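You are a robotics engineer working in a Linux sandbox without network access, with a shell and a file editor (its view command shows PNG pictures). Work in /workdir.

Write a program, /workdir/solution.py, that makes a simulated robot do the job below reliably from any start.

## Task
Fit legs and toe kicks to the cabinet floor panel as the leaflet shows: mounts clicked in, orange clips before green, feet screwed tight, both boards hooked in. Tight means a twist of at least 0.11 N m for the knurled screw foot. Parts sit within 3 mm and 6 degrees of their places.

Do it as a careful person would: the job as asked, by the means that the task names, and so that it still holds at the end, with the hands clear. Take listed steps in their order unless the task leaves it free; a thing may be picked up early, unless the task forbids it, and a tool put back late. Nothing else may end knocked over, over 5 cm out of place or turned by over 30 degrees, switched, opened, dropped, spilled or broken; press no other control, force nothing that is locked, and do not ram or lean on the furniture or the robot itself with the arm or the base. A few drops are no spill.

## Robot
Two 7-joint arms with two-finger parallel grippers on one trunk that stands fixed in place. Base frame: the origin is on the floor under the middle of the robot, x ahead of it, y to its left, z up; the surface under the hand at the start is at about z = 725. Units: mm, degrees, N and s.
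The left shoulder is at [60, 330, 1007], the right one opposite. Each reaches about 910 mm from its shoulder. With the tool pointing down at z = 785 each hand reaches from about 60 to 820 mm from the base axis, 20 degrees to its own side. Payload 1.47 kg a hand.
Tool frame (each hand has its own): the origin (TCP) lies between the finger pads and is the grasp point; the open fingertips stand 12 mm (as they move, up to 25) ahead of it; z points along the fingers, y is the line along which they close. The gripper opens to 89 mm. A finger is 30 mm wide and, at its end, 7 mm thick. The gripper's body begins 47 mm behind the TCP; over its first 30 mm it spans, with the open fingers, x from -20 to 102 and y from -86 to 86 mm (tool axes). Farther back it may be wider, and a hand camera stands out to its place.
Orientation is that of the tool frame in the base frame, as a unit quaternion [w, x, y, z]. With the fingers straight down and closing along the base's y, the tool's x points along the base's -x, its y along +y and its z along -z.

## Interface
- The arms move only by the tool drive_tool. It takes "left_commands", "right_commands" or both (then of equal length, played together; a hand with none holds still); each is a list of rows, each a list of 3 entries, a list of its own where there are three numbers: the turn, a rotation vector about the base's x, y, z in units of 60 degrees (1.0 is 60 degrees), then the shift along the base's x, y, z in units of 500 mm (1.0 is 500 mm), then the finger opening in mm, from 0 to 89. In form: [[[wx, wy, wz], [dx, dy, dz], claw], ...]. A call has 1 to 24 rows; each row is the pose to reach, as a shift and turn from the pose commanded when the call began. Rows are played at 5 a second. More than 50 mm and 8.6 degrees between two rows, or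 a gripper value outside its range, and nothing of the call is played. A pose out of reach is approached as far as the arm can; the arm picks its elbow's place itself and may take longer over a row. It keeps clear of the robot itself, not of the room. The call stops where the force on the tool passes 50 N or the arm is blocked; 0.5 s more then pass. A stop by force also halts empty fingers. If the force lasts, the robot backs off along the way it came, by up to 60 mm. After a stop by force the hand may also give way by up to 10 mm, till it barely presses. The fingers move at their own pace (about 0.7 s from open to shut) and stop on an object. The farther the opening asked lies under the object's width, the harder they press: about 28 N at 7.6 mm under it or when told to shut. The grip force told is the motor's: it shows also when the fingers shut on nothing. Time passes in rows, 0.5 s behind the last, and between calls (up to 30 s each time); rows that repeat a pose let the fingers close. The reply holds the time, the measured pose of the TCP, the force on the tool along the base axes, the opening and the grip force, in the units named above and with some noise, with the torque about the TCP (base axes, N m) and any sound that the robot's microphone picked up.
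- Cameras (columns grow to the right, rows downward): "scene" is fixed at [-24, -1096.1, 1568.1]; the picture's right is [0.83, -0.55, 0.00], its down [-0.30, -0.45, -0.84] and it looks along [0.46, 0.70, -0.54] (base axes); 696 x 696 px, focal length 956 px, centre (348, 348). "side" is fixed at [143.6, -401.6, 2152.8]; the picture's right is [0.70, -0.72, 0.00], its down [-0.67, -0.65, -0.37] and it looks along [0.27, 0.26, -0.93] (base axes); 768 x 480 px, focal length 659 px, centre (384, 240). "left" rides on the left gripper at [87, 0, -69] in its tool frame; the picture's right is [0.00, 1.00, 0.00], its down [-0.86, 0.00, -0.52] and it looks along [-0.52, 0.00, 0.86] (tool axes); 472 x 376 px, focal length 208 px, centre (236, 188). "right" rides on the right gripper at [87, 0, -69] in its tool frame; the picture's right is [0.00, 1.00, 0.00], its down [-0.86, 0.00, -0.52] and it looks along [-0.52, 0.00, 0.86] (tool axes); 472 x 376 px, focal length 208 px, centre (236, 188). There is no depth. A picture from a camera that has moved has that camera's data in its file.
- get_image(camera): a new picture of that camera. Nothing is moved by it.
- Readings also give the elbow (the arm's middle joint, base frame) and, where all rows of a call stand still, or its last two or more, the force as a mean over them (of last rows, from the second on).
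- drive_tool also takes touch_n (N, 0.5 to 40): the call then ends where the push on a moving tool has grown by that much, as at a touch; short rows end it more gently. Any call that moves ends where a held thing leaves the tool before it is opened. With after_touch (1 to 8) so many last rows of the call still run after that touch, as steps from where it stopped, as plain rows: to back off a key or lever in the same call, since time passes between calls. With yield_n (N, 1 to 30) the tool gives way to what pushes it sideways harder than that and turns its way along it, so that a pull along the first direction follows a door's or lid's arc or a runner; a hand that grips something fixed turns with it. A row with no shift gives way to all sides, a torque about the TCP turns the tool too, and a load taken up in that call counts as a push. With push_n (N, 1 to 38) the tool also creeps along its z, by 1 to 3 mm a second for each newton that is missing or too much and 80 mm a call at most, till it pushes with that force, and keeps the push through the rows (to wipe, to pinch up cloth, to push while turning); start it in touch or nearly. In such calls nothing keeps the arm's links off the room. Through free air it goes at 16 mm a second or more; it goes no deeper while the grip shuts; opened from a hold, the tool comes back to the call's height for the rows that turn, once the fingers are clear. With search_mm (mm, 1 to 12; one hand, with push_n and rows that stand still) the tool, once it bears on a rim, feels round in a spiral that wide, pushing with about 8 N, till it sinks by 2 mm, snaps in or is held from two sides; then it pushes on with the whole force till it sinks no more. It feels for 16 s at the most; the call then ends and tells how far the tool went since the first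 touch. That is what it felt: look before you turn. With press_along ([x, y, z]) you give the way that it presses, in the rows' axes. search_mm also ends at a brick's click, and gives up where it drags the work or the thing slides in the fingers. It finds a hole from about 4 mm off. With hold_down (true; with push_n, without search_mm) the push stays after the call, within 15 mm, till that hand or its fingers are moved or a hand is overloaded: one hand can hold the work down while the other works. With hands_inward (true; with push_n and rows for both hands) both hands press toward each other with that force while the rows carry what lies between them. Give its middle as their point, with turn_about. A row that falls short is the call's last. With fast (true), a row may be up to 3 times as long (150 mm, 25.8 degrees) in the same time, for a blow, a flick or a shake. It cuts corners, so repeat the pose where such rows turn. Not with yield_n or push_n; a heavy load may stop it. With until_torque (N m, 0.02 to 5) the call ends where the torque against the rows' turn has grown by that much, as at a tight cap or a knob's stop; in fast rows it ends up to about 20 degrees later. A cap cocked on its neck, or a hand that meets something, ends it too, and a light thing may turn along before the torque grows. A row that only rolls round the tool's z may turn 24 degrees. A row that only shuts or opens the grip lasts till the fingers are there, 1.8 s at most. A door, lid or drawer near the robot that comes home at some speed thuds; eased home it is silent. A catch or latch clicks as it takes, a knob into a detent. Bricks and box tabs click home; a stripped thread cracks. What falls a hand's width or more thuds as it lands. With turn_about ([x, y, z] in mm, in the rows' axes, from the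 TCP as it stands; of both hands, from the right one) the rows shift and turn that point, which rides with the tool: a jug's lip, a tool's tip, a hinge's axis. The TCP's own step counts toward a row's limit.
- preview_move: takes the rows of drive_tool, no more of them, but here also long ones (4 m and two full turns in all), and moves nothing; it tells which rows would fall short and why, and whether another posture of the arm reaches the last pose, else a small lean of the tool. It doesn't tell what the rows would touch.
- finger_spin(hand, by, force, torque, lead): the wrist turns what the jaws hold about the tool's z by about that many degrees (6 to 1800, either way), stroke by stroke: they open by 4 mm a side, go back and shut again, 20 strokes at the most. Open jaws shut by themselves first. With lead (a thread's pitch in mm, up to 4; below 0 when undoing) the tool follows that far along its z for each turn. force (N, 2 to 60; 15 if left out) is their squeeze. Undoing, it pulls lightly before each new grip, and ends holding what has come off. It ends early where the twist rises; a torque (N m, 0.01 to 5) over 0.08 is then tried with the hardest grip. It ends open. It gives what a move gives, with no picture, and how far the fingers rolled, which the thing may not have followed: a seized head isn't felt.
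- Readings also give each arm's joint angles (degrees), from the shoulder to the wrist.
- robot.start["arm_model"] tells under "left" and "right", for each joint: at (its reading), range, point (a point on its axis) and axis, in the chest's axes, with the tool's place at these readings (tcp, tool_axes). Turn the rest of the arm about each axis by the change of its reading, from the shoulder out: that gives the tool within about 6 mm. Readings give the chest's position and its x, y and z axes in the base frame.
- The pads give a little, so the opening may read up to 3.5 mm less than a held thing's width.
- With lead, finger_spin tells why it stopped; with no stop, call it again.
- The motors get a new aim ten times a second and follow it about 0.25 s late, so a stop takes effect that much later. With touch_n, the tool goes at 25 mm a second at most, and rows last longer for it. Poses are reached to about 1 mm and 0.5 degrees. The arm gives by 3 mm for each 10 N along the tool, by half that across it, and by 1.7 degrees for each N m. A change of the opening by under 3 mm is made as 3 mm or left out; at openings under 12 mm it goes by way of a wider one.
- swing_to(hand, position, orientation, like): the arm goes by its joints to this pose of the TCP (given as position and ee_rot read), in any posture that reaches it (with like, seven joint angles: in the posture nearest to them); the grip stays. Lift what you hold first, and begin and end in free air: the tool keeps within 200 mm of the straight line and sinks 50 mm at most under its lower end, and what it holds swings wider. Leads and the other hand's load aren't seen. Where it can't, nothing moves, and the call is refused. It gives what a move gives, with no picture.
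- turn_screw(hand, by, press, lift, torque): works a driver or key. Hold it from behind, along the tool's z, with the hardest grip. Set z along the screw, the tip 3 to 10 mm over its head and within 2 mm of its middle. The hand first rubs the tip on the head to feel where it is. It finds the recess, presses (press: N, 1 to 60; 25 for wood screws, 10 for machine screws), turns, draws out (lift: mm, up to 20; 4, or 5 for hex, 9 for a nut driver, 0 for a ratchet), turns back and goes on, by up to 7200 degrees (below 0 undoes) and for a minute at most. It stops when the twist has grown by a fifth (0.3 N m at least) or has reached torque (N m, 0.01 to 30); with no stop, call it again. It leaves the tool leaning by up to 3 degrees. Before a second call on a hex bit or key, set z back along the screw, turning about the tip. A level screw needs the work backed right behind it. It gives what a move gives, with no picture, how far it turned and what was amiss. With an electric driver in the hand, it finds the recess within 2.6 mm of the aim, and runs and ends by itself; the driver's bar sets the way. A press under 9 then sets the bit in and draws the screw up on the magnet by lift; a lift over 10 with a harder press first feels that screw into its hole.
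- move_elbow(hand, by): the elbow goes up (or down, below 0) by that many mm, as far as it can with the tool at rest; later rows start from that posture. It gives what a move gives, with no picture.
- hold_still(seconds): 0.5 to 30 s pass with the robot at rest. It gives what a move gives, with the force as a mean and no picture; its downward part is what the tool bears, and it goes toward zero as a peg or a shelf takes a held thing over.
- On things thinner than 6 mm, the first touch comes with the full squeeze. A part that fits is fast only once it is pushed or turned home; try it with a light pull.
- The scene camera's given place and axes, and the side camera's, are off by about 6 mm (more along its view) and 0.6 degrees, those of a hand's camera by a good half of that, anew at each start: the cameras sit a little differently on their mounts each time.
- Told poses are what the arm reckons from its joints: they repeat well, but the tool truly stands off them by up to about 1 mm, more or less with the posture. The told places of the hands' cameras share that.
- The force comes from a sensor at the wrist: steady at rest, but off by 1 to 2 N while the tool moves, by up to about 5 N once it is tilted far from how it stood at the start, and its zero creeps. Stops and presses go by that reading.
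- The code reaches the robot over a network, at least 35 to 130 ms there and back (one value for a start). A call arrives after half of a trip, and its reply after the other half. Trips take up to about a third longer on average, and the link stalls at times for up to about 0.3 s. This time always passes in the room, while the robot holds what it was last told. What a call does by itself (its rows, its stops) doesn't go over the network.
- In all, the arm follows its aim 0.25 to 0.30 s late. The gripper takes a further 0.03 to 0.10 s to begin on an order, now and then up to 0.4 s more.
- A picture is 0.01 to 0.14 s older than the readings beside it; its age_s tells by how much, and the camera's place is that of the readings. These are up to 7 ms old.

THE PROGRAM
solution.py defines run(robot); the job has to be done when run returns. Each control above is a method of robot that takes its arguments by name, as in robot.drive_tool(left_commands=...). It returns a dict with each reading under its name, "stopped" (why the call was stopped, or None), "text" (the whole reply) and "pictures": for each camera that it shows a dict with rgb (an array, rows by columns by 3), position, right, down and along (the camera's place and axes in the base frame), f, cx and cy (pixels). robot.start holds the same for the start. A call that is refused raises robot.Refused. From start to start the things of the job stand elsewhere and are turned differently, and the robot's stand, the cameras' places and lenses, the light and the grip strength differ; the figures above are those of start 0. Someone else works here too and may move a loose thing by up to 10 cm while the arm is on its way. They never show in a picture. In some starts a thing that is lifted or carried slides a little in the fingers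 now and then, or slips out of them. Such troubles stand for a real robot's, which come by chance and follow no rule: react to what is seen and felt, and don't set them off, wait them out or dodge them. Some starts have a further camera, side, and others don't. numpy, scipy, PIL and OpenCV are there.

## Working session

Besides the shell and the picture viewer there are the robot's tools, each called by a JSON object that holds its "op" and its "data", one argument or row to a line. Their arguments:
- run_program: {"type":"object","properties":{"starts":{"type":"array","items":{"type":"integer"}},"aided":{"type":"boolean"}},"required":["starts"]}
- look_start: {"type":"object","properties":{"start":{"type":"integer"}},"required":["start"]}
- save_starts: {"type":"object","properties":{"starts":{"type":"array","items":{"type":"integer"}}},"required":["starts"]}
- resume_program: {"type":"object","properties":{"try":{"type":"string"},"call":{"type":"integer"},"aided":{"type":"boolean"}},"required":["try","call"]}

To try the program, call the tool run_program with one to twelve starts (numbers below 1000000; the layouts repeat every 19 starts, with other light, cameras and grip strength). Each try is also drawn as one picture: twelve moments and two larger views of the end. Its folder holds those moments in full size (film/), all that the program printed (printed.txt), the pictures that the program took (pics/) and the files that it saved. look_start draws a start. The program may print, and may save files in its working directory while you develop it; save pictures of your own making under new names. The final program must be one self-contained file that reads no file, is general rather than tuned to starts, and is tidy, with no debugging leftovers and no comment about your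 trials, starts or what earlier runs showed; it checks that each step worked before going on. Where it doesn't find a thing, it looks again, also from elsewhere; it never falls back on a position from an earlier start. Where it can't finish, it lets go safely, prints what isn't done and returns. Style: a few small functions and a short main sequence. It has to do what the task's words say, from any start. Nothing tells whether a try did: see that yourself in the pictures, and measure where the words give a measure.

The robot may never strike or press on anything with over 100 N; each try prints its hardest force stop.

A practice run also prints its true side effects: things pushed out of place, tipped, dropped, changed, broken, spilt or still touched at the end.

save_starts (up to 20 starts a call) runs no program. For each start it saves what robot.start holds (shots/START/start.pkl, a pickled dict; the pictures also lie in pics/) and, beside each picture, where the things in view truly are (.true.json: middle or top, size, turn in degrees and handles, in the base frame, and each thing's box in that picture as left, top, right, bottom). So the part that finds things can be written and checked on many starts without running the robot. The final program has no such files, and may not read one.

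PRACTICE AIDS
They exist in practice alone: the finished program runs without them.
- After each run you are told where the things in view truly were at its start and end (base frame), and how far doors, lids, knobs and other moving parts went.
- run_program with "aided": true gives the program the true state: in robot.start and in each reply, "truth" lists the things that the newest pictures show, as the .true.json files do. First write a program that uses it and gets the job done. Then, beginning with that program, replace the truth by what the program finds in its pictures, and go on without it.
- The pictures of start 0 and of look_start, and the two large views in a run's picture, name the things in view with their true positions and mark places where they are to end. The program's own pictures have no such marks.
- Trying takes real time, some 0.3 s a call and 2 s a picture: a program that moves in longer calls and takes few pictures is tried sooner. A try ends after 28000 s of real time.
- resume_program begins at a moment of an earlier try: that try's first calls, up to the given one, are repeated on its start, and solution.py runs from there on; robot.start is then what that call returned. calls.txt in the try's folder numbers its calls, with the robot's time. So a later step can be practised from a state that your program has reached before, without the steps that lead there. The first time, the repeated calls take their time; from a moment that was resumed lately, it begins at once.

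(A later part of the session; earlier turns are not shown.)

```bash
cd /workdir && cat src/d_find.py src/e_hand.py
```

```text
# ---------------------------------------------------------------- finding things

def rim(body):
    """The edges by which a body is known from above."""
    edges = body.edges
    if body.kind == 'leaflet':
        return edges[body.shape.edges[:, 0] < .1]
    return edges[(edges[:, 2] - edges[:, 2].min() > .7 * np.ptp(edges[:, 2])) & (np.abs(edges[:, 5]) < .5)]


def face(body):
    """Points of a body that show its colour from above."""
    if body.kind == 'leaflet':
        return apply(body.pose, body.shape.edges[:, :3] * [0, .98, 1])
    points = body.skin(3)
    points = points[points[:, 2] > np.percentile(points[:, 2], 97) - 1]
    return points[::1 + len(points) // 300]


def sightings(edges, views, bodies):
    found = [(view, edges[view.sees(edges[:, :3], bodies)]) for view in views]
    return [(view, seen) for view, seen in found if len(seen) > 8]


def offset(edges, views, bodies, frame, spread, radii):
    """The shift and turn that lays these edges on the pictures; spread is the doubt about them in that frame."""
    def moved(x):
        return frame @ rigid(x[:3], x[3:]) @ inv(frame)
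    seen = sightings(edges, views, bodies)
    return moved(adjust(seen, lambda x, view: inv(view.camera) @ moved(x), spread, radii)) if seen else np.eye(4)


def refined(body, views, bodies, radii=(4, 3, 2, 2)):
    """A copy of a resting body, moved to where the pictures show it."""
    spread = 5, 5, 2 * ('board' in body.kind and len(views) > 1), 0, 0, 5
    return Body(body.kind, offset(rim(body), views, [*bodies, body], at(*body.middle), spread, radii) @ body.pose)


def outline(body, view):
    edges = body.edges
    return edges[view.sees(edges[:, :3], [body])]


def levelled(view, shift, point):
    """That shift, carried on along the line of sight till the point is back at its height, if that line is steep."""
    ray = apply(shift, point) - view.camera[:3, 3]
    return at(*ray * (point - apply(shift, point))[2] / ray[2]) @ shift if ray[2] < -.25 * norm(ray) else shift


def hits(view, edges):
    """Which of these edges the picture shows right there."""
    normals, places, found = view.match(edges, inv(view.camera), 2)
    return found & (np.abs((view.pixels(apply(inv(view.camera), edges[:, :3])) * normals).sum(1) - places) < .9)


def tint(colour, points, views, bodies):
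    """The share of these points that show that colour."""
    shown = np.concatenate([view.shows(colour, view.light_at(points[None]))[0, view.sees(points, bodies)]
                            for view in views])
    return shown.sum() / (1 + len(shown))


def evidence(body, views, bodies):
    """How well the pictures bear out a body's rim, along and across, and its colour; nan if too little shows."""
    edges, shown, along = rim(body), [], []
    found = sightings(edges, views, [*bodies, body])
    for view, seen in found:
        shown += list(hits(view, seen))
        along += list(np.abs(seen[:, 3:] @ edges[0, 3:]) > .7)
    shown, along = np.array(shown, bool), np.array(along, bool)
    if len(shown) < .3 * len(edges) or min(sum(along), sum(~along)) < 6:
        return np.full(3, np.nan)
    colour = 2 * tint(KINDS[body.kind][1], face(body), [view for view, _ in found], bodies)
    return np.array([*(sum(shown[way]) / (3 + sum(way)) for way in (along, ~along)), colour])


def traced(edges, view):
    """Those of these edges that the picture shows, laid exactly on it."""
    edges = carried(inv(view.camera), edges)
    normals, places, found = view.match(edges, np.eye(4), 2)
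    misses = places - (view.pixels(edges[:, :3]) * normals).sum(1)
    edges[:, :2] += normals * (misses * edges[:, 2] / view.focal)[:, None]
    return carried(view.camera, edges[found])


def slide(view, edges, frame, depth):
    """How a held part with these edges has slid down, by up to depth, and turned about y of that frame."""
    radius = max(50, norm(edges[:, :3] - frame[:3, 3], axis=1).max())
    x, z, turn = np.mgrid[-4:5:2, -int(depth):3, -25:26].reshape(3, -1) * [[1], [1], [50 / radius]]
    x, z, turn = np.array([x, z, turn])[:, np.abs(x) < 1 + np.abs(turn) / 3]
    moves, size = np.tile(np.eye(4), (len(x), 1, 1)), np.hypot(z, turn)
    moves[:, :3, :3] = Rotation.from_euler('y', turn[:, None], degrees=True).as_matrix()
    moves[:, 0, 3], moves[:, 2, 3] = x, z
    moves = frame @ moves @ inv(frame)
    pixels, ahead = (view.pixels(apply(inv(view.camera) @ moves, edges[:, :3] + k * edges[:, 3:])) for k in (0, 1))
    lengths = norm(ahead - pixels, axis=2)
    seen = cv2.remap(cv2.GaussianBlur(grain(view.light), (0, 0), .7), pixels.astype('f4'), None, cv2.INTER_LINEAR)
    agreement = (seen * grain_of((ahead - pixels) / lengths[..., None])).sum(2)
    scores = np.average(agreement * np.minimum(lengths / lengths[size.argmin()], 1), 1, lengths[size.argmin()])
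    odds = 1 - .1 * (size > 0) - np.abs(turn) / 100 - np.abs(z) / 300
    log('slide', six(inv(frame) @ moves[np.argmax(scores * odds)] @ frame)[[0, 2, 4]], scores[np.argmax(scores * odds)].round(2), scores[odds.argmax()].round(2), '!!' * int(odds.argmax() != np.argmax(scores * odds)))  #dbg
    return moves[np.argmax(scores * odds)]


def candidates(model, views, bodies, centre, reach, count, yaws=None):
    """Copies of a body that rests over the origin, moved to where its rim and colour suit the pictures best."""
    edges, tinted = rim(model), face(model)
    points = np.r_[edges[:, :3], tinted]
    radius, (heights, level) = norm(points[:, :2], axis=1).max(), np.unique(points[:, 2].round(), return_inverse=True)
    pitch = 2 if radius < 100 else 4
    pad = int(radius / pitch) + 2
    spans = np.array(reach) // pitch + pad
    xs, ys = np.meshgrid(*[middle + pitch * np.arange(-span, span + 1.) for middle, span in zip(centre, spans)])
    tall = [body for body in bodies if 'board' in body.kind]
    field = np.dstack([plan_view(views, tall, KINDS[model.kind][1], np.dstack([xs, ys, 0 * xs + z])) for z in heights])
    best, turn = -1, 0
    for yaw in np.arange(*(yaws or (0, model.shape.period + .1)), np.degrees(1.5 * pitch / radius)):
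        column, row = (apply(at(yaw=yaw), points)[:, :2] / pitch + pad).round().astype(int).T
        grains = grain_of(apply(at(yaw=yaw), edges[:, 3:]))
        template = np.zeros((2 * pad + 1, 2 * pad + 1, len(heights), 3), 'f4')
        np.add.at(template, (row, column, level), np.r_[np.c_[grains, np.zeros(len(edges))] / len(edges),
                                                        np.tile([0, 0, .4 / len(tinted)], (len(tinted), 1))])
        score = cv2.matchTemplate(field, template.reshape(*template.shape[:2], -1), cv2.TM_CCORR)
        best, turn = np.maximum(best, score), np.where(score > best, yaw, turn)
    for body in bodies:
        cells = ((body.skin(2)[:, 1::-1] - [ys[pad, 0], xs[0, pad]]) / pitch).round().astype(int)
        best[tuple(cells[((cells >= 0) & (cells < best.shape)).all(1)].T)] = -1
    for _ in range(count):
        row, column = np.unravel_index(best.argmax(), best.shape)
        cv2.circle(best, (int(column), int(row)), 20 // pitch, -1, -1)
        for flip in {0, 180 * (model.shape.period == 360 and not yaws)}:
            yield Body(model.kind, at(xs[0, column + pad], ys[row + pad, 0], 0, turn[row, column] + flip) @ model.pose)


def overlap(a, b):
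    return b.shape.contains(apply(inv(b.pose), np.r_[a.skin(8), [a.middle]])).any() or norm(a.middle - b.middle) < 25


def merit(body, views, bodies):
    """The weakest part of the evidence; a round rim counts as one. Black brackets tell a board's kind and side."""
    along, across, colour = np.nan_to_num(evidence(body, views, bodies))
    score = min(colour, min(along, across) if body.shape.period else (along + across) / 2)
    if 'board' in body.kind:
        brackets = apply(body.pose, body.shape.skin(3)[(body.shape.skin(3)[:, 1:] > [9, 71]).all(1)])
        score += .3 * tint('black', brackets, views, [*bodies, body]) - .1
    return score


def find(wanted, views, bodies, centre, reach, yaws=None, least=.5):
    """Up to so many bodies of each kind, within reach (x, y) of that centre and clear of the known bodies."""
    trials = [refined(body, views, bodies) for kind, count in wanted.items()
              for body in candidates(Body(kind, at(z=TABLE)), views, bodies, centre, reach, count + 4, yaws)]
    found, scores = [], {body: merit(body, views, bodies) for body in trials}
    log('find', [(b.kind, round(scores[b], 2), *b.pose[:2, 3].round()) for b in sorted(trials, key=scores.get, reverse=True)[:sum(wanted.values()) + 2]])  #dbg
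    for body in sorted(trials, key=scores.get, reverse=True):
        needed = wanted[body.kind] > sum(other.kind == body.kind for other in found)
        if needed and scores[body] > least and not any(overlap(body, other) for other in [*bodies, *found]):
            found.append(body)
    return found


def attitudes(kind):
    """Poses at all the leans and turns in which a dropped part can come to rest."""
    shape = KINDS[kind][0]
    step = min(12, 700 / norm(shape.high - shape.low))
    for tilt in range(0, 1 if 'board' in kind else 91 if 'clip' in kind else 181, 10):
        turns = np.arange(0, shape.period or 1, 15 if tilt % 180 else step)
        for turn, yaw in itertools.product(turns, np.arange(0, 360 if tilt % 180 else 1, step)):
            yield at(yaw=yaw) @ rigid(turn=(0, tilt, 0)) @ at(yaw=turn)


def stray_candidates(kind, views, bodies, centre, count):
    """The poses in which a part of this kind, lying anyhow near that centre, suits the pictures best."""
    shape, pitch = KINDS[kind][0], 4
    relief = Relief([body for body in bodies if body.kind not in ('leaflet', 'stand')], 2)
    middle, low = (shape.low + shape.high) / 2, np.array([*centre - 240, TABLE])
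    grid = low + pitch * np.mgrid[:121, :121, :45].transpose(3, 2, 1, 0)
    field = np.array([plan_view(views, bodies, KINDS[kind][1], level) for level in grid], 'f4') * [1, 1, .5]
    field *= (grid[..., 2] > Relief(bodies, 2).under(grid[0]) + 2)[..., None]
    places, found = grid[0, 40:81, 40:81].reshape(-1, 3), []
    edges, inner = (points[::1 + len(points) // 150] for points in (shape.edges, shape.skin(8)))
    for pose in attitudes(kind):
        pose = pose @ at(*-middle)
        shown = carried(pose, edges[~shape.hides(1000 * pose[2, :3], edges[:, :3])])
        points = apply(pose, inner) * [.85, .85, 1]
        heights = (relief.under(points + [*centre, 0], places[:, :2] - centre) - points[:, 2]).max(1)
        spots = np.c_[places[:, :2], heights]
        cells = [((a / pitch).round() @ [1, 121, 121 ** 2]).astype(int) for a in (spots - low, shown[:, :3])]
        weights = np.c_[grain_of(shown[:, 3:]), np.ones(len(shown))].astype('f4') / len(shown)
        met = field.reshape(-1, 3).take(cells[0][:, None] + cells[1], 0, mode='clip')
        scores = met.reshape(len(spots), -1) @ weights.ravel()
        found.append((scores.max(), at(*spots[scores.argmax()]) @ pose))
    chosen = []
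    for _, pose in sorted(found, key=lambda entry: -entry[0]):
        if len(chosen) < count and all(norm((pose - other)[:3, 2:] * [50, 1]) > 14 for other in chosen):
            chosen.append(pose)
    return chosen


def settled(body, views, bodies):
    """A copy of a body, shifted and turned every way to suit the pictures, and how well they bear it out."""
    for radii in (6, 5, 4), (3, 3, 2, 2):
        shift = offset(body.edges, views, [*bodies, body], at(*body.middle), (4, 4, 4, 9, 9, 9), radii)
        body = Body(body.kind, shift @ body.pose)
    shown = [hit for view, seen in sightings(body.edges, views, [*bodies, body]) for hit in hits(view, seen)]
    return body, sum(shown) / (len(shown) + 100)


def best_fit(kind, poses, views, bodies):
    """Of the bodies settled from these poses, the one borne out best, and how well; an upright one is favoured.
    It must show its colour, rest on something, not be sunk into the panel (the first body), and not be known yet."""
    floor, supports, fits = Relief(bodies[:1], 1), Relief(bodies, 4), []
    for body, score in (settled(Body(kind, pose), views, bodies) for pose in poses):
        points = body.skin(6)
        core = body.middle + (points - body.middle) * [.8, .8, 1]
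        rests = (core[:, 2] - floor.under(core)).min() > -5 and (points[:, 2] - supports.under(points)).min() < 8
        known = any(other.kind == kind and norm(other.middle - body.middle) < 12 for other in bodies)
        body.why = round(tint(KINDS[kind][1], points, views, bodies), 2), rests, known  #dbg
        fits.append((body, score * (rests and not known and tint(KINDS[kind][1], points, views, bodies) > .25)))
    return max(fits, key=lambda fit: fit[1] + .03 * (lean(fit[0].pose) < 4))


# ---------------------------------------------------------------- one arm

def paces(poses, step):
    """How many rows each pose lies from the one before it."""
    turns = Rotation.from_matrix((inv(poses[:-1]) @ poses[1:])[:, :3, :3]).magnitude()
    return np.maximum(norm(np.diff(poses[:, :3, 3], axis=0), axis=1) / step, np.degrees(turns) / 7.5)


class Hand:
    """An arm with its gripper and camera. Rows count from the pose last commanded, which is kept as aim."""

    def __init__(self, robot, side):
        self.robot, self.side, self.reply = robot, side, robot.start
        self.shoulder = np.add(robot.start['chest position'], robot.start['arm_model'][side]['point'][1])
        self.aim, self.opening, self.parked, self.heard = self.pose, OPEN, False, ''
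        self.held, self.marks = None, None  # a body in the tool's frame, and in its own frame the edges that show
        self.camera, self.cast = None, None  # the camera's pose in the tool's frame, and its tint

    def read(self, name):
        return np.array(self.reply[f'{self.side}_{name}'])

    @property
    def pose(self):
        pose = at(*self.read('position'))
        pose[:3, :3] = Rotation.from_quat(np.roll(self.read('ee_rot'), -1)).as_matrix()
        return pose

    @property
    def skin(self):
        return hand_skin(int(self.read('opening')) if self.held else self.opening)

    def bearing(self, pose):
        """The direction from the shoulder to the wrist, and how far the hand is twisted from it."""
        direction = heading(apply(pose, np.array([0, 0, -WRIST])) - self.shoulder)
        return direction, (heading(pose[:3, 1]) - direction + 270) % 360 - 180

    def stretch(self, pose):
        """The distance that upper arm and forearm have to span."""
        x, y, z = np.einsum('...i,...ij->j...', self.shoulder - pose[..., :3, 3], pose[..., :3, :3])
        return np.hypot(z + WRIST, np.hypot(x, y) - 76)

    def reaches(self, pose, limit=630):
        return 260 < self.stretch(pose) < limit and abs(self.bearing(pose)[1]) < 135

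    def way(self, start, goal, shares):
        """The poses at these shares of the way. The wrist goes straight, and never twists through its stop."""
        spin = sum(self.bearing(goal)) - sum(self.bearing(start))
        first, last = start @ at(z=-WRIST), goal @ at(z=-WRIST)
        last[:3, :3] = at(yaw=-spin)[:3, :3] @ last[:3, :3]
        wrists = np.array([part_way(first, last, share) for share in shares])
        wrists[:, :3, :3] = [at(yaw=share * spin)[:3, :3] for share in shares] @ wrists[:, :3, :3]
        return wrists @ at(z=WRIST)

    def between(self, start, goal, step=42):
        count = int(10 * paces(self.way(start, goal, np.linspace(0, 1, 11)), step).max()) + 1
        return list(self.way(start, goal, np.arange(1, count + 1) / count))

    def rows(self, poses):
        rows, turn = [], np.zeros(3)
        for pose in poses:
            short = turn_of(pose @ inv(self.aim))
            long = short * (1 - 360 / max(norm(short), 1))
            turn = min(short, long, key=lambda way: norm(way - turn) + (norm(short) < 1) * norm(way))
            rows.append([list(turn / 60), list((pose - self.aim)[:3, 3] / 500), float(self.opening)])
        return {f'{self.side}_commands': rows}

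    def can_follow(self, poses):
        return 'would fall short' not in self.robot.preview_move(**self.rows(poses))['text']

    def drive(self, poses, **options):
        """Plays the poses. Tells whether they ran to their end."""
        self.parked = False
        poses = poses if 'fast' in options else self.between(self.aim, poses[0]) + poses[1:]
        for first in range(0, len(poses), 24):
            self.reply = self.robot.drive_tool(**self.rows(poses[first:first + 24]), **options)
            self.aim = self.pose if self.reply['stopped'] or 'push_n' in options else poses[first:first + 24][-1]
            self.heard += self.reply.get('heard') or ''
            log_call(self, len(poses), options)  #dbg
            if self.held and self.read('opening') < 6:
                raise Mishap(f'a {self.held.kind} slipped out of the fingers')
            if self.reply['stopped']:
                return False
        return True

    def move(self, poses, **options):
        """Plays poses that lie in free air."""
        arrived, miss = self.drive(poses, **options), inv(self.aim) @ self.pose
        off = max(norm(miss[:3, 3]), 1.5 * norm(turn_of(miss)))
        self.aim = part_way(self.aim, self.pose, .35 if off < 1.5 else 1)
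        if not arrived or off > 15:
            raise Mishap(f'the {self.side} hand was held up')

    def follow(self, poses, step):
        """Moves along closely set poses, by that step for each row."""
        poses = np.r_[[self.aim], poses]
        rows = np.r_[0, paces(poses, step).cumsum()]
        evenly = np.linspace(0, rows[-1], int(rows[-1]) + 2)[1:]
        places = np.interp(evenly, rows, range(len(poses))).clip(0, len(poses) - 1.001)
        self.move([part_way(poses[int(place)], poses[int(place) + 1], place % 1) for place in places])

    def glide(self, goal, step=42):
        self.move(self.between(self.aim, goal, step))

    def lower(self, goal, force, step=5):
        """Goes slowly toward goal till it touches something. Tells how far above goal it ended."""
        self.drive(self.between(self.aim, goal, step), touch_n=force)
        return self.pose[2, 3] - goal[2, 3]

    def grip(self, opening):
        self.opening = opening
        self.drive([self.aim])

    def rest(self):
        self.reply = self.robot.hold_still(seconds=.5)

    def swing(self, pose, joints):
        turn = np.roll(Rotation.from_matrix(pose[:3, :3]).as_quat(), 1)
        self.reply = self.robot.swing_to(hand=self.side, position=pose[:3, 3].tolist(), orientation=turn.tolist(),
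                                         like=list(joints))
        self.aim = self.pose
        log_call(self, 0, 'swing')  #dbg

    def ease(self):
        """Lifts the hand a little by its joints, which ends any push that is left in the arm."""
        with contextlib.suppress(self.robot.Refused):
            self.swing(raised(self.pose, 4), self.read('joint angles'))

    def park(self):
        home = at(450, 1.4 * self.shoulder[1], TABLE + 275) @ tool(0, 15)
        if self.aim[2, 3] < home[2, 3] - 30:
            self.glide(home)
        if not self.parked:
            self.swing(home, [0, 0, 0, 115, 0, 60, 0])
        self.parked = True

    def look(self):
        self.rest()
        picture = self.robot.get_image(camera=self.side)['pictures'][self.side]
        if self.camera is None:
            self.camera = inv(self.pose) @ camera_of(picture)
            self.cast = View(picture, self).cast()
        return View(picture, self)
```

```bash
cd /workdir && cat src/f_bench.py src/g_plan.py
```

```text
# ---------------------------------------------------------------- the bench

class Bench:
    """Both hands, and all that is known to stand on the bench."""

    def __init__(self, robot):
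        self.robot, self.hands = robot, [Hand(robot, 'left'), Hand(robot, 'right')]
        self.active, self.panel, self.fixtures, self.loose = self.hands[0], None, [], []
        self.filled = {}  # for each filled slot, its part's pose on the panel

    @property
    def work(self):
        return [self.panel, *(Body(slot.kind, self.panel.pose @ pose) for slot, pose in self.filled.items())]

    @property
    def bodies(self):
        return [*self.work, *self.fixtures, *self.loose]

    @property
    def ceiling(self):
        """The height above which only the leaflet is in the way."""
        return max(TABLE + 105, *(body.skin(50)[:, 2].max() for body in self.work + self.loose)) + 22

    @property
    def missing(self):
        """How many parts of each kind are needed and not found."""
        needed = Counter(slot.kind for slot in SLOTS if slot not in self.filled)
        return needed - Counter(part.kind for part in self.loose)

    def use(self, hand):
        self.active = hand
        for other in without(self.hands, hand):
            other.park()

    def add(self, part):
        """Notes a part that has been found. A board stands in a stand."""
        self.loose.append(part)
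        if 'board' in part.kind:
            self.fixtures.append(Body('stand', raised(part.pose, TABLE - part.pose[2, 3])))


def views_from(bench, hand, stations, height=TABLE + 255):
    """Pictures from high stations (x, y, yaw, tilt); one out of reach is shifted toward the shoulder, or from it."""
    bench.use(hand)
    views = []
    for x, y, yaw, tilt in stations:
        inward, shares = hand.shoulder[:2] - [x, y], sorted(np.arange(-20, 20) / 50, key=abs)
        poses = [at(*share * inward + [x, y], height) @ tool(yaw, tilt) for share in shares]
        for pose in list(filter(hand.reaches, poses))[::4]:
            if hand.can_follow(hand.between(hand.aim, pose)[-24:]):
                hand.glide(pose)
                views.append(hand.look())
                break
    return views


def find_panel(bench):
    views = []
    for x, y, tilt in (520, 130, 20), (620, 260, 30), (420, 260, 10):
        for hand, sign in zip(bench.hands, (1, -1)):
            views += views_from(bench, hand, [(x, sign * y, 0, tilt)])
        for panel in find({'panel': 1}, views, [], (620, 0), (220, 350), (-40, 40), least=.15):
            return panel, views
    raise Mishap('the panel was not found')


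def calibrate(bench, views):
    """Finds, from pictures of the bare panel, its place and how each hand's camera sits."""
    panel, nudge = bench.panel, lambda x: rigid(x[:3], x[3:])

    def error(x, hand):
        return nudge(x[6 * bench.hands.index(hand):][:6])

    def moved(x):
        return panel.pose @ nudge(x[12:]) @ inv(panel.pose)
    x = adjust(sightings(rim(panel), views, [panel]), lambda x, view: inv(view.camera @ error(x, view.hand)) @ moved(x),
               [4, 4, 4, .4, .4, .4] * 2 + [10, 10, 0, 0, 0, 3], (8, 8, 6, 4, 3, 2, 2))
    panel.pose = moved(x) @ panel.pose
    for hand in bench.hands:
        hand.camera = hand.camera @ error(x, hand)
    for view in views:
        view.camera = view.camera @ error(x, view.hand)
    log('calibrate', x.round(2), panel.pose[:3, 3].round(1), [hand.cast.round(2) for hand in bench.hands])  #dbg


def tour(bench, stations):
    """Pictures by each hand over its own half of the bench; the stations count from the panel, for the left half."""
    x0, y0 = bench.panel.pose[:2, 3]
    return [view for hand, sign in zip(bench.hands, (1, -1)) for view in
            views_from(bench, hand, [(x0 + x, y0 + sign * y, sign * yaw, tilt) for x, y, yaw, tilt in stations])]


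TOURS = [
    [(-190, 400, 0, 15), (-60, 400, 0, 20), (70, 400, 0, 30), (70, 150, 0, 30), (-60, 150, 0, 20), (-190, 150, 0, 15)],
    [(-150, 480, 0, 15), (40, 480, 0, 35), (40, 290, 0, 35), (-150, 290, 0, 15), (-150, 40, 0, 15), (40, 40, 0, 35)],
    [(-120, 330, 90, 10), (30, 330, 70, 20), (30, 220, -70, 20), (-120, 220, -90, 10)],
]


def find_missing(bench, views, family, least):
    wanted = {kind: count for kind, count in bench.missing.items() if family in kind}
    return find(wanted, views, bench.bodies, bench.panel.pose[:2, 3] + [50, -20], (290, 530), least=least)


def find_parts(bench, views):
    """The boards come first, and twice, as they hide the other parts and each other."""
    for family in 'board', 'board', 'leg', 'mount', 'foot', 'clip':
        for part in find_missing(bench, views, family, .5):
            bench.add(part)


def find_fixtures(bench, views):
    (x, y), leaning = bench.panel.pose[:2, 3], Body('leaflet', rigid((0, 0, TABLE), (0, 30, 0)))
    leaflet = next(candidates(leaning, views, [], (x + 230, y), (130, 200), 1, (-20, 20)))
    bench.fixtures += find({'stand': 2}, views, bench.bodies, (x, y), (150, 500), least=.55)
    bench.fixtures += [refined(leaflet, views, bench.loose), Body('next bay', at(x, y + 505, TABLE))]


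def find_more(bench, views, lost=()):
    """While parts are missing, takes further pictures, and then combs the bench from the likeliest places outward."""
    for stations in TOURS[1:]:
        if bench.missing:
            views += tour(bench, stations)
            find_parts(bench, views)
    places = bench.panel.pose[:2, 3] + np.mgrid[-130:161:145, -435:436:145].reshape(2, -1).T
    for guess in [*lost, *find_missing(bench, views, '', -1)]:
        for place in sorted([guess.middle[:2], *places], key=lambda place: norm(place - guess.middle[:2])):
            if bench.missing[guess.kind]:
                find_stray(bench, guess.kind, place)
    log_bench(bench)  #dbg
    if bench.missing:
        raise LookupError(f'a {min(bench.missing)} is nowhere to be seen')


def survey(bench):
    """Finds the panel and everything round it."""
    for hand in bench.hands:
        hand.park()
    bench.panel, views = find_panel(bench)
    views += tour(bench, [(-40, 20, 50, 20), (-60, 20, -120, 0)]) + tour(bench, TOURS[0])
    save(views, 'survey')  #dbg
    calibrate(bench, views)
    find_parts(bench, views)
    find_fixtures(bench, views)
    find_more(bench, views)


def views_of_place(bench, place):
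    """Pictures from all round a place on the bench."""
    hand = min(bench.hands, key=lambda hand: norm(hand.shoulder[:2] - place))
    stations = [(*place + beside, 0, 25) for beside in ((-150, -80), (-20, -80), (-80, 0), (-20, 80), (-150, 80))]
    return views_from(bench, hand, stations, bench.ceiling + 55)


def find_stray(bench, kind, place, again=True):
    """Looks for a part that has come down anyhow near this place. One that has dropped into a slot counts as fitted."""
    views, bodies = views_of_place(bench, place), bench.bodies
    if not views:
        return
    seats = {slot: bench.panel.pose @ slot.seat for slot in SLOTS if slot.kind == kind and slot not in bench.filled}
    near = [pose for pose in seats.values() if norm(pose[:2, 3] - place) < 100]
    part, score = best_fit(kind, near + stray_candidates(kind, views, bodies, place, 30), views, bodies)
    end_for_end = at(*part.shape.middles[0]) @ rigid(turn=(180, 0, 0)) @ at(*-part.shape.middles[0])
    part, score = best_fit(kind, [part.pose, part.pose @ end_for_end, part.pose @ at(yaw=180)], views, bodies)
    save(views, 'stray', kind=kind, place=place, bodies=[(b.kind, b.pose) for b in bodies], found=part.pose)  #dbg
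    log('STRAY', kind, place.round(), brief(part.pose), part.middle.round(), round(score, 2), part.why)  #dbg
    if again and score > .4 and norm(part.middle[:2] - place) > 60:
        return find_stray(bench, kind, part.middle[:2], again=False)
    if score < .58:
        return
    if lean(part.pose) < (12 if kind == 'foot' else 4):
        part = refined(Body(kind, at(*part.pose[:3, 3], heading(part.pose[:3, 0]))), views, bodies)
        for slot, seat in seats.items():
            if kind != 'mount' and norm((part.pose - seat)[:3, 3]) < 3:
                bench.filled[slot] = slot.seat
                return
    bench.add(part)


def find_panel_again(bench, views):
    near = candidates(Body('panel', at(z=TABLE)), views, [], bench.panel.pose[:2, 3], (120, 120), 1, (-45, 45))
    trials = [refined(panel, views, [], (8, 6, 4, 3, 2, 2)) for panel in (bench.panel, *near)]
    bench.panel.pose = max(trials, key=lambda panel: np.nansum(evidence(panel, views, [])[:2])).pose


def alike(a, b, distance):
    return a.kind == b.kind and apart(a.pose, b.pose) < distance


def resurvey(bench):
    """Finds everything anew. A part that does not stand on the table is sought from where it was last seen outward."""
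    views, before, fixtures = tour(bench, TOURS[0]), bench.loose, bench.fixtures
    find_panel_again(bench, views)
    bench.loose, bench.fixtures = [], []
    find_parts(bench, views)
    bench.loose = [new for new in bench.loose if any(alike(new, old, 130) for old in before)]
    find_fixtures(bench, views)
    bench.fixtures += [old for old in fixtures
                       if not any(overlap(old, new) or new.kind == old.kind != 'stand' for new in bench.bodies)]
    save(views, 'resurveyall')  #dbg
    lost = [old for old in before if not any(alike(new, old, 15) for new in bench.loose)]
    for old in lost:
        if bench.missing[old.kind]:
            find_stray(bench, old.kind, old.middle[:2])
    find_more(bench, views, lost)


# ---------------------------------------------------------------- choosing a hand and a grasp

@dataclass(eq=False)
class Grasp:
    """The TCP's pose in a part's frame. Only a firm grasp serves for fitting the part."""
    pose: np.ndarray
    width: float
    tilt: float
    cost: float
    firm: bool

    @property
    def opening(self):
        return int(self.width) + 10


SQUARE, ROUND = range(0, 360, 90), range(0, 360, 15)
CLIP_GRIPS = [((0, 180), 40, (0, 0), (3, 14), 0), ((0, 180), 40, (0, 0), (6, 14), .5),
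              ((90, 270), 64.6, (12.3, 0), (3, 14), 1), ((90, 270), 64.6, (12.3, 0), (6, 14), 1.5),
              ((45, 225), 56.6, (-3, -3), (3, 14), 5), ((135, 315), 56.6, (-3, 3), (3, 14), 5)]
BOARD_GRIPS = [((0, 180), 12, (0, 0), (low, 100), cost) for low, cost in ((45, 0), (60, 1), (76, 2.5))]
GRIPS = {  # for an upright part: the hand's yaws, the width, the middle, the heights where the pads bear, the cost
    'mount': [(SQUARE, 40, (0, 0), (8.5, 30), 0), (range(45, 360, 90), 56.6, (0, 0), (8.5, 30), 5)],
    'leg': [(SQUARE, 30, (0, 0), (34, 60), 0), (SQUARE, 30, (0, 0), (50, 75), .7), (ROUND, 16, (0, 0), (77.5, 95), 3)],
    'foot': [(ROUND, 47, (0, 0), (21, 37), 0)],
    'orange clip': CLIP_GRIPS, 'green clip': CLIP_GRIPS, 'long board': BOARD_GRIPS, 'short board': BOARD_GRIPS,
}
CLIP_PINCHES = [((0, 180), 40, (0, 0, 7)), ((90, 270), 64.6, (12.3, 0, 7))]
PINCHES = {  # for a part that leans: the hand's yaws, the width and the middle
    'mount': [(SQUARE, 50, (0, 0, 8))],
    'leg': [(SQUARE, 30, (0, 0, z)) for z in (20, 40, 60)],
    'foot': [(ROUND, 47, (0, 0, 29))],
    'orange clip': CLIP_PINCHES, 'green clip': CLIP_PINCHES, 'long board': [], 'short board': [],
}
RESTS = {'mount': (0, 101), 'leg': (0, 90), 'foot': (0, 68, 90)}  # the leans at which these parts come to rest


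def grasp_pose(tilt, width, heights):
    """The pose at which the pads reach down to the lower height and bear evenly about the z axis."""
    pad = apply(tool(0, tilt), Shape(box(30, 1, np.array([-22, 0]) + finger_reach(width)), 1000).skin(1))
    lift = heights[0] - pad[:, 2].min()
    return at(-pad[pad[:, 2] + lift < heights[1], 0].mean(), 0, lift) @ tool(0, tilt)


def possible(kind, options):
    shape = KINDS[kind][0]
    return [grasp for grasp in options if not shape.contains(apply(grasp.pose, hand_skin(grasp.opening))).any()]


@cache
def grasps(kind):
    return possible(kind, (Grasp(at(*middle, yaw=yaw) @ grasp_pose(tilt, width, heights), width, tilt,
                                 cost + abs(tilt) / (40 if tilt > 0 else 10), cost < 3)
                           for yaws, width, middle, heights, cost in GRIPS[kind]
                           for yaw, tilt in itertools.product(yaws, range(-20, 61, 10))))


@cache
def pinches(kind):
    return possible(kind, (Grasp(at(*middle, yaw) @ tool(0, tilt) @ at(z=-back), width, tilt, back / 8, False)
                           for yaws, width, middle in PINCHES[kind]
                           for yaw, tilt, back in itertools.product(yaws, range(-180, 180, 10), (4, 10, 16, 21))))


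def strain(hand, pose, opening, lift, reliefs):
    """What it costs to take the hand down to this pose from that much higher; infinite if it cannot be done."""
    slant, tilt = abs(pose[2, 1]), heading([-pose[2, 2], pose[2, 0]])
    if slant > .6 or not -36 < tilt < 82:
        return np.inf
    stretch = max(hand.stretch(pose), hand.stretch(raised(pose, lift)))
    if stretch > 645 or not hand.reaches(pose, 645) or not reliefs[0].clear(pose, hand_skin(opening)):
        return np.inf
    narrow = not reliefs[1].clear(pose, hand_skin(opening))
    return (hand.bearing(pose)[1] / 130) ** 2 + max(0, stretch - 625) / 6 + 2 * narrow + 10 * slant ** 2


def holds(bench, pose, choices, reliefs):
    """The cost of each (hand, grasp) that can hold a part at this pose."""
    lift = bench.ceiling - pose[2, 3]
    costs = {(hand, grasp): strain(hand, pose @ grasp.pose, grasp.opening, lift, reliefs) for hand, grasp in choices}
    return {choice: cost for choice, cost in costs.items() if cost < np.inf}


def reliefs_of(bodies):
    return Relief(bodies, 3), Relief(bodies, 8)


@dataclass(eq=False)
class Move:
    """A part carried to a goal: into its slot, with that turn about the seat, or else onto the table."""
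    cost: float
    hand: Hand
    grasp: Grasp
    part: Body
    goal: np.ndarray
    turn: object = None


def spots(bench, bodies, skin, yaws):
    """Free places on the table, beside the panel, for a part with this skin."""
    relief, (x0, y0) = Relief(bodies, 22), bench.panel.pose[:2, 3]
    poses = [at(x0 + x, y0 + side * y, TABLE, yaw) for x in range(-130, 100, 55) for y in range(215, 400, 45)
             for side in (1, -1) for yaw in yaws]
    return [pose for pose in poses if relief.clear(pose, skin) and apply(pose, skin)[:, 0].min() > x0 - 175]


def pickups(bench, part, bodies):
    choices = itertools.product(bench.hands, (pinches if lean(part.pose) > 1 else grasps)(part.kind))
    costs = holds(bench, part.pose, choices, reliefs_of(without(bodies, part)))
    return {(hand, grasp): cost + grasp.cost for (hand, grasp), cost in costs.items()}


def cheapest(costs, count):
    return dict(sorted(costs.items(), key=lambda item: item[1])[:count])


def set_downs(bench, part, picks, onward=None):
    """Moves of an upright part to the table; with onward (costs by hand and grasp), to where one of these holds it."""
    bodies = without(bench.bodies, part)
    reliefs, moves = reliefs_of(bodies), []
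    for spot in spots(bench, bodies, part.shape.skin(12), range(0, part.shape.period or 360, 45)):
        later = [cost + onward[key] for key, cost in holds(bench, spot, onward, reliefs).items()] if onward else [0]
        if later:
            moves += [Move(4 + picks[choice] + cost + min(later) + apart(spot, part.pose) / 500, *choice, part, spot)
                      for choice, cost in holds(bench, spot, cheapest(picks, 12), reliefs).items()]
    return moves


def rightings(bench, part, picks):
    """Moves that put a leaning part on the table, as nearly upright as one grasp allows."""
    bodies, skin = without(bench.bodies, part), part.shape.skin(6)
    reliefs, moves = reliefs_of(bodies), []
    places = spots(bench, bodies, Shape(drum(25, (0, 1)), 1000).skin(8), [0])
    places.sort(key=lambda spot: apart(spot, part.pose))
    for (hand, grasp), tilt in itertools.product(cheapest(picks, 200), range(-30, 81, 10)):
        attitude = tool(0, tilt) @ inv(grasp.pose)
        attitude = at(*-Body(part.kind, attitude).middle[:2], -apply(attitude, skin)[:, 2].min()) @ attitude
        rest = min(RESTS.get(part.kind, [0]), key=lambda rest: abs(rest - lean(attitude)))
        for place, yaw in itertools.product(places[:12] if abs(rest - lean(attitude)) < 22 else [], (-50, 0, 50)):
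            goal = place @ at(yaw=heading(place[:3, 3] - hand.shoulder) + yaw) @ attitude
            cost = picks[hand, grasp] + strain(hand, goal @ grasp.pose, grasp.opening, 120, reliefs)
            cost += (rest + abs(rest - lean(goal))) / 5 + apart(place, part.pose) / 500
            moves.append(Move(cost, hand, grasp, part, goal))
    return [move for move in moves if move.cost < np.inf]


def removals(bench, part, picks):
    return (rightings if lean(part.pose) > 1 else set_downs)(bench, part, picks)


def fittings(bench, slot, part=None):
    """For each (hand, grasp) that can fill the slot once that part is lifted, its cost and its turn about the seat."""
    choices = [(hand, grasp) for hand in bench.hands for grasp in grasps(slot.kind) if grasp.firm]
    reliefs, found, period = reliefs_of(without(bench.bodies, part)), {}, KINDS[slot.kind][0].period or 30
    for turn in range(0, 360, period):
        for choice, cost in holds(bench, bench.panel.pose @ slot.seat @ at(yaw=turn), choices, reliefs).items():
            found[choice] = min(found.get(choice, (np.inf, 0)), (cost + (choice[1].tilt / 16) ** 2, turn))
    return found


def deliveries(bench, slot, part):
    """The moves that bring this part into the slot, or to where another grasp can."""
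    picks = pickups(bench, part, bench.bodies)
    if lean(part.pose) > 1 or part.kind != slot.kind:
        return removals(bench, part, picks)
    fits, seat = fittings(bench, slot, part), bench.panel.pose @ slot.seat
    moves = [Move(picks[choice] + cost, *choice, part, seat @ at(yaw=turn), turn)
             for choice, (cost, turn) in fits.items() if choice in picks]
    if picks and fits and all(move.cost > 8 for move in moves):
        onward = {(hand, grasp): cost + grasp.cost for (hand, grasp), (cost, _) in fits.items()}
        moves += set_downs(bench, part, picks, cheapest(onward, 24))
    return moves


def clearings(bench, part):
    """Moves that take away a neighbour which keeps the hands from this part."""
    return [move for other in without(bench.loose, part)
            if apart(part.pose, other.pose) < 330 and pickups(bench, part, without(bench.bodies, other))
            for move in removals(bench, other, pickups(bench, other, bench.bodies))
            if apart(move.goal, part.pose) > max(220, apart(other.pose, part.pose) + 60)]


def feasible(bench, move):
    """Asks the robot whether the arm can do the whole move."""
    hand, take, leave = move.hand, move.part.pose @ move.grasp.pose, move.goal @ move.grasp.pose
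    over_take = raised(take, bench.ceiling - move.part.pose[2, 3])
    over_leave = raised(leave, bench.ceiling - move.goal[2, 3])
    bench.use(hand)
    first, second = hand.between(hand.aim, over_take), hand.between(over_take, over_leave)
    return hand.can_follow([*first[:-1:4], over_take, take, over_take, *second[:-1:4], over_leave, leave][-24:])


def plan(bench, slot):
    """The best move toward filling this slot. Parts that have been dropped come first."""
    own = [part for part in bench.loose if part.kind == slot.kind]
    for parts in [part for part in bench.loose if part.astray], own:
        for options in lambda part: deliveries(bench, slot, part), lambda part: clearings(bench, part):
            for move in sorted((move for part in parts for move in options(part)), key=lambda move: move.cost)[:30]:
                if feasible(bench, move):
                    return move
    raise Mishap(f'no {slot.kind} can be reached')


# ---------------------------------------------------------------- choosing a way

def best_of(costs, spread):
    """The parameters, about that far from zero, at which costs(rows of parameters) is least."""
    best, chance = np.zeros(len(spread)), np.random.default_rng(0)
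    for width in np.repeat([1, 1, .5, .3, .2, .1], 3):
        trials = np.vstack([best, best + width * np.array(spread) * chance.normal(size=(20, len(spread)))])
        best = trials[costs(trials).argmin()]
    return best


def route(bench, hand, goal):
    """Poses from above the hand to above goal that clear everything, and the height of the ground under each.
    An empty hand keeps high. A part is carried a finger's width up, over level ground where there is some."""
    shares, tight, wide = np.linspace(0, 1, 71), Relief(bench.bodies, 3), Relief(bench.bodies, 12)
    direct = hand.way(hand.aim, goal, np.clip(1.25 * shares - .125, 0, 1))
    waves = np.sin(np.pi * np.outer(shares, [1, 2, 3]))
    load = apply(direct, hand.held.skin(8) if hand.held else np.zeros((1, 3))).astype('f4')
    points = np.concatenate([apply(direct, hand.skin).astype('f4'), load], 1)
    floor = (TABLE if hand.held else bench.ceiling) - points[..., 2].min(1)

    def bowed(bows):
        poses, shifts = np.tile(direct, (len(bows), 1, 1, 1)), waves @ bows.reshape(-1, 3, 2)
        poses[..., :2, 3] += shifts
        track = poses[..., :2, 1::2] * [100, 1]
        steps = norm(np.diff(track, axis=1, prepend=track[:, :1]), axis=(2, 3))
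        way, lifts = steps.cumsum(1), (wide.under(points, shifts) - points[..., 2]).max(2)
        ends = np.nonzero((way < 20) | (way > way[:, -1:] - 20))
        lifts[ends] = (tight.under(points[ends[1]], shifts[ends]) - points[ends[1], :, 2]).max(1)
        heights = direct[:, 2, 3] + np.maximum(lifts + 12, floor)
        heights[:, 0] = np.maximum(heights[:, 0], hand.aim[2, 3])
        poses[..., 2, 3] = (heights[:, None] - np.abs(way[:, None] - way[..., None])).max(2)
        return poses, steps, wide.under(load, shifts)

    def costs(bows):
        poses, steps, ground = bowed(bows)
        shifts, risk = poses[..., :3, 3] - direct[:, :3, 3], 2 * np.maximum(np.abs(hand.stretch(poses) - 465) - 165, 0)
        if hand.held:
            x, _, z = np.moveaxis(load.min(1) + shifts, -1, 0)
            over_edge = np.maximum(bench.panel.pose[0, 3] - 175 - x, 0)
            risk += ((z - ground.min(2)) / 20) ** 2 + 4 * (np.ptp(ground, axis=2) > 3) + over_edge
        else:
            risk += (shifts[..., 2] - floor) / 30
        return (steps * risk).sum(1) + 3 * norm(np.diff(poses[..., :2, 3], axis=1), axis=2).sum(1)
    poses, _, ground = bowed(best_of(costs, [90, 90, 45, 45, 25, 25])[None])
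    return poses[0], ground[0].max(1)
```

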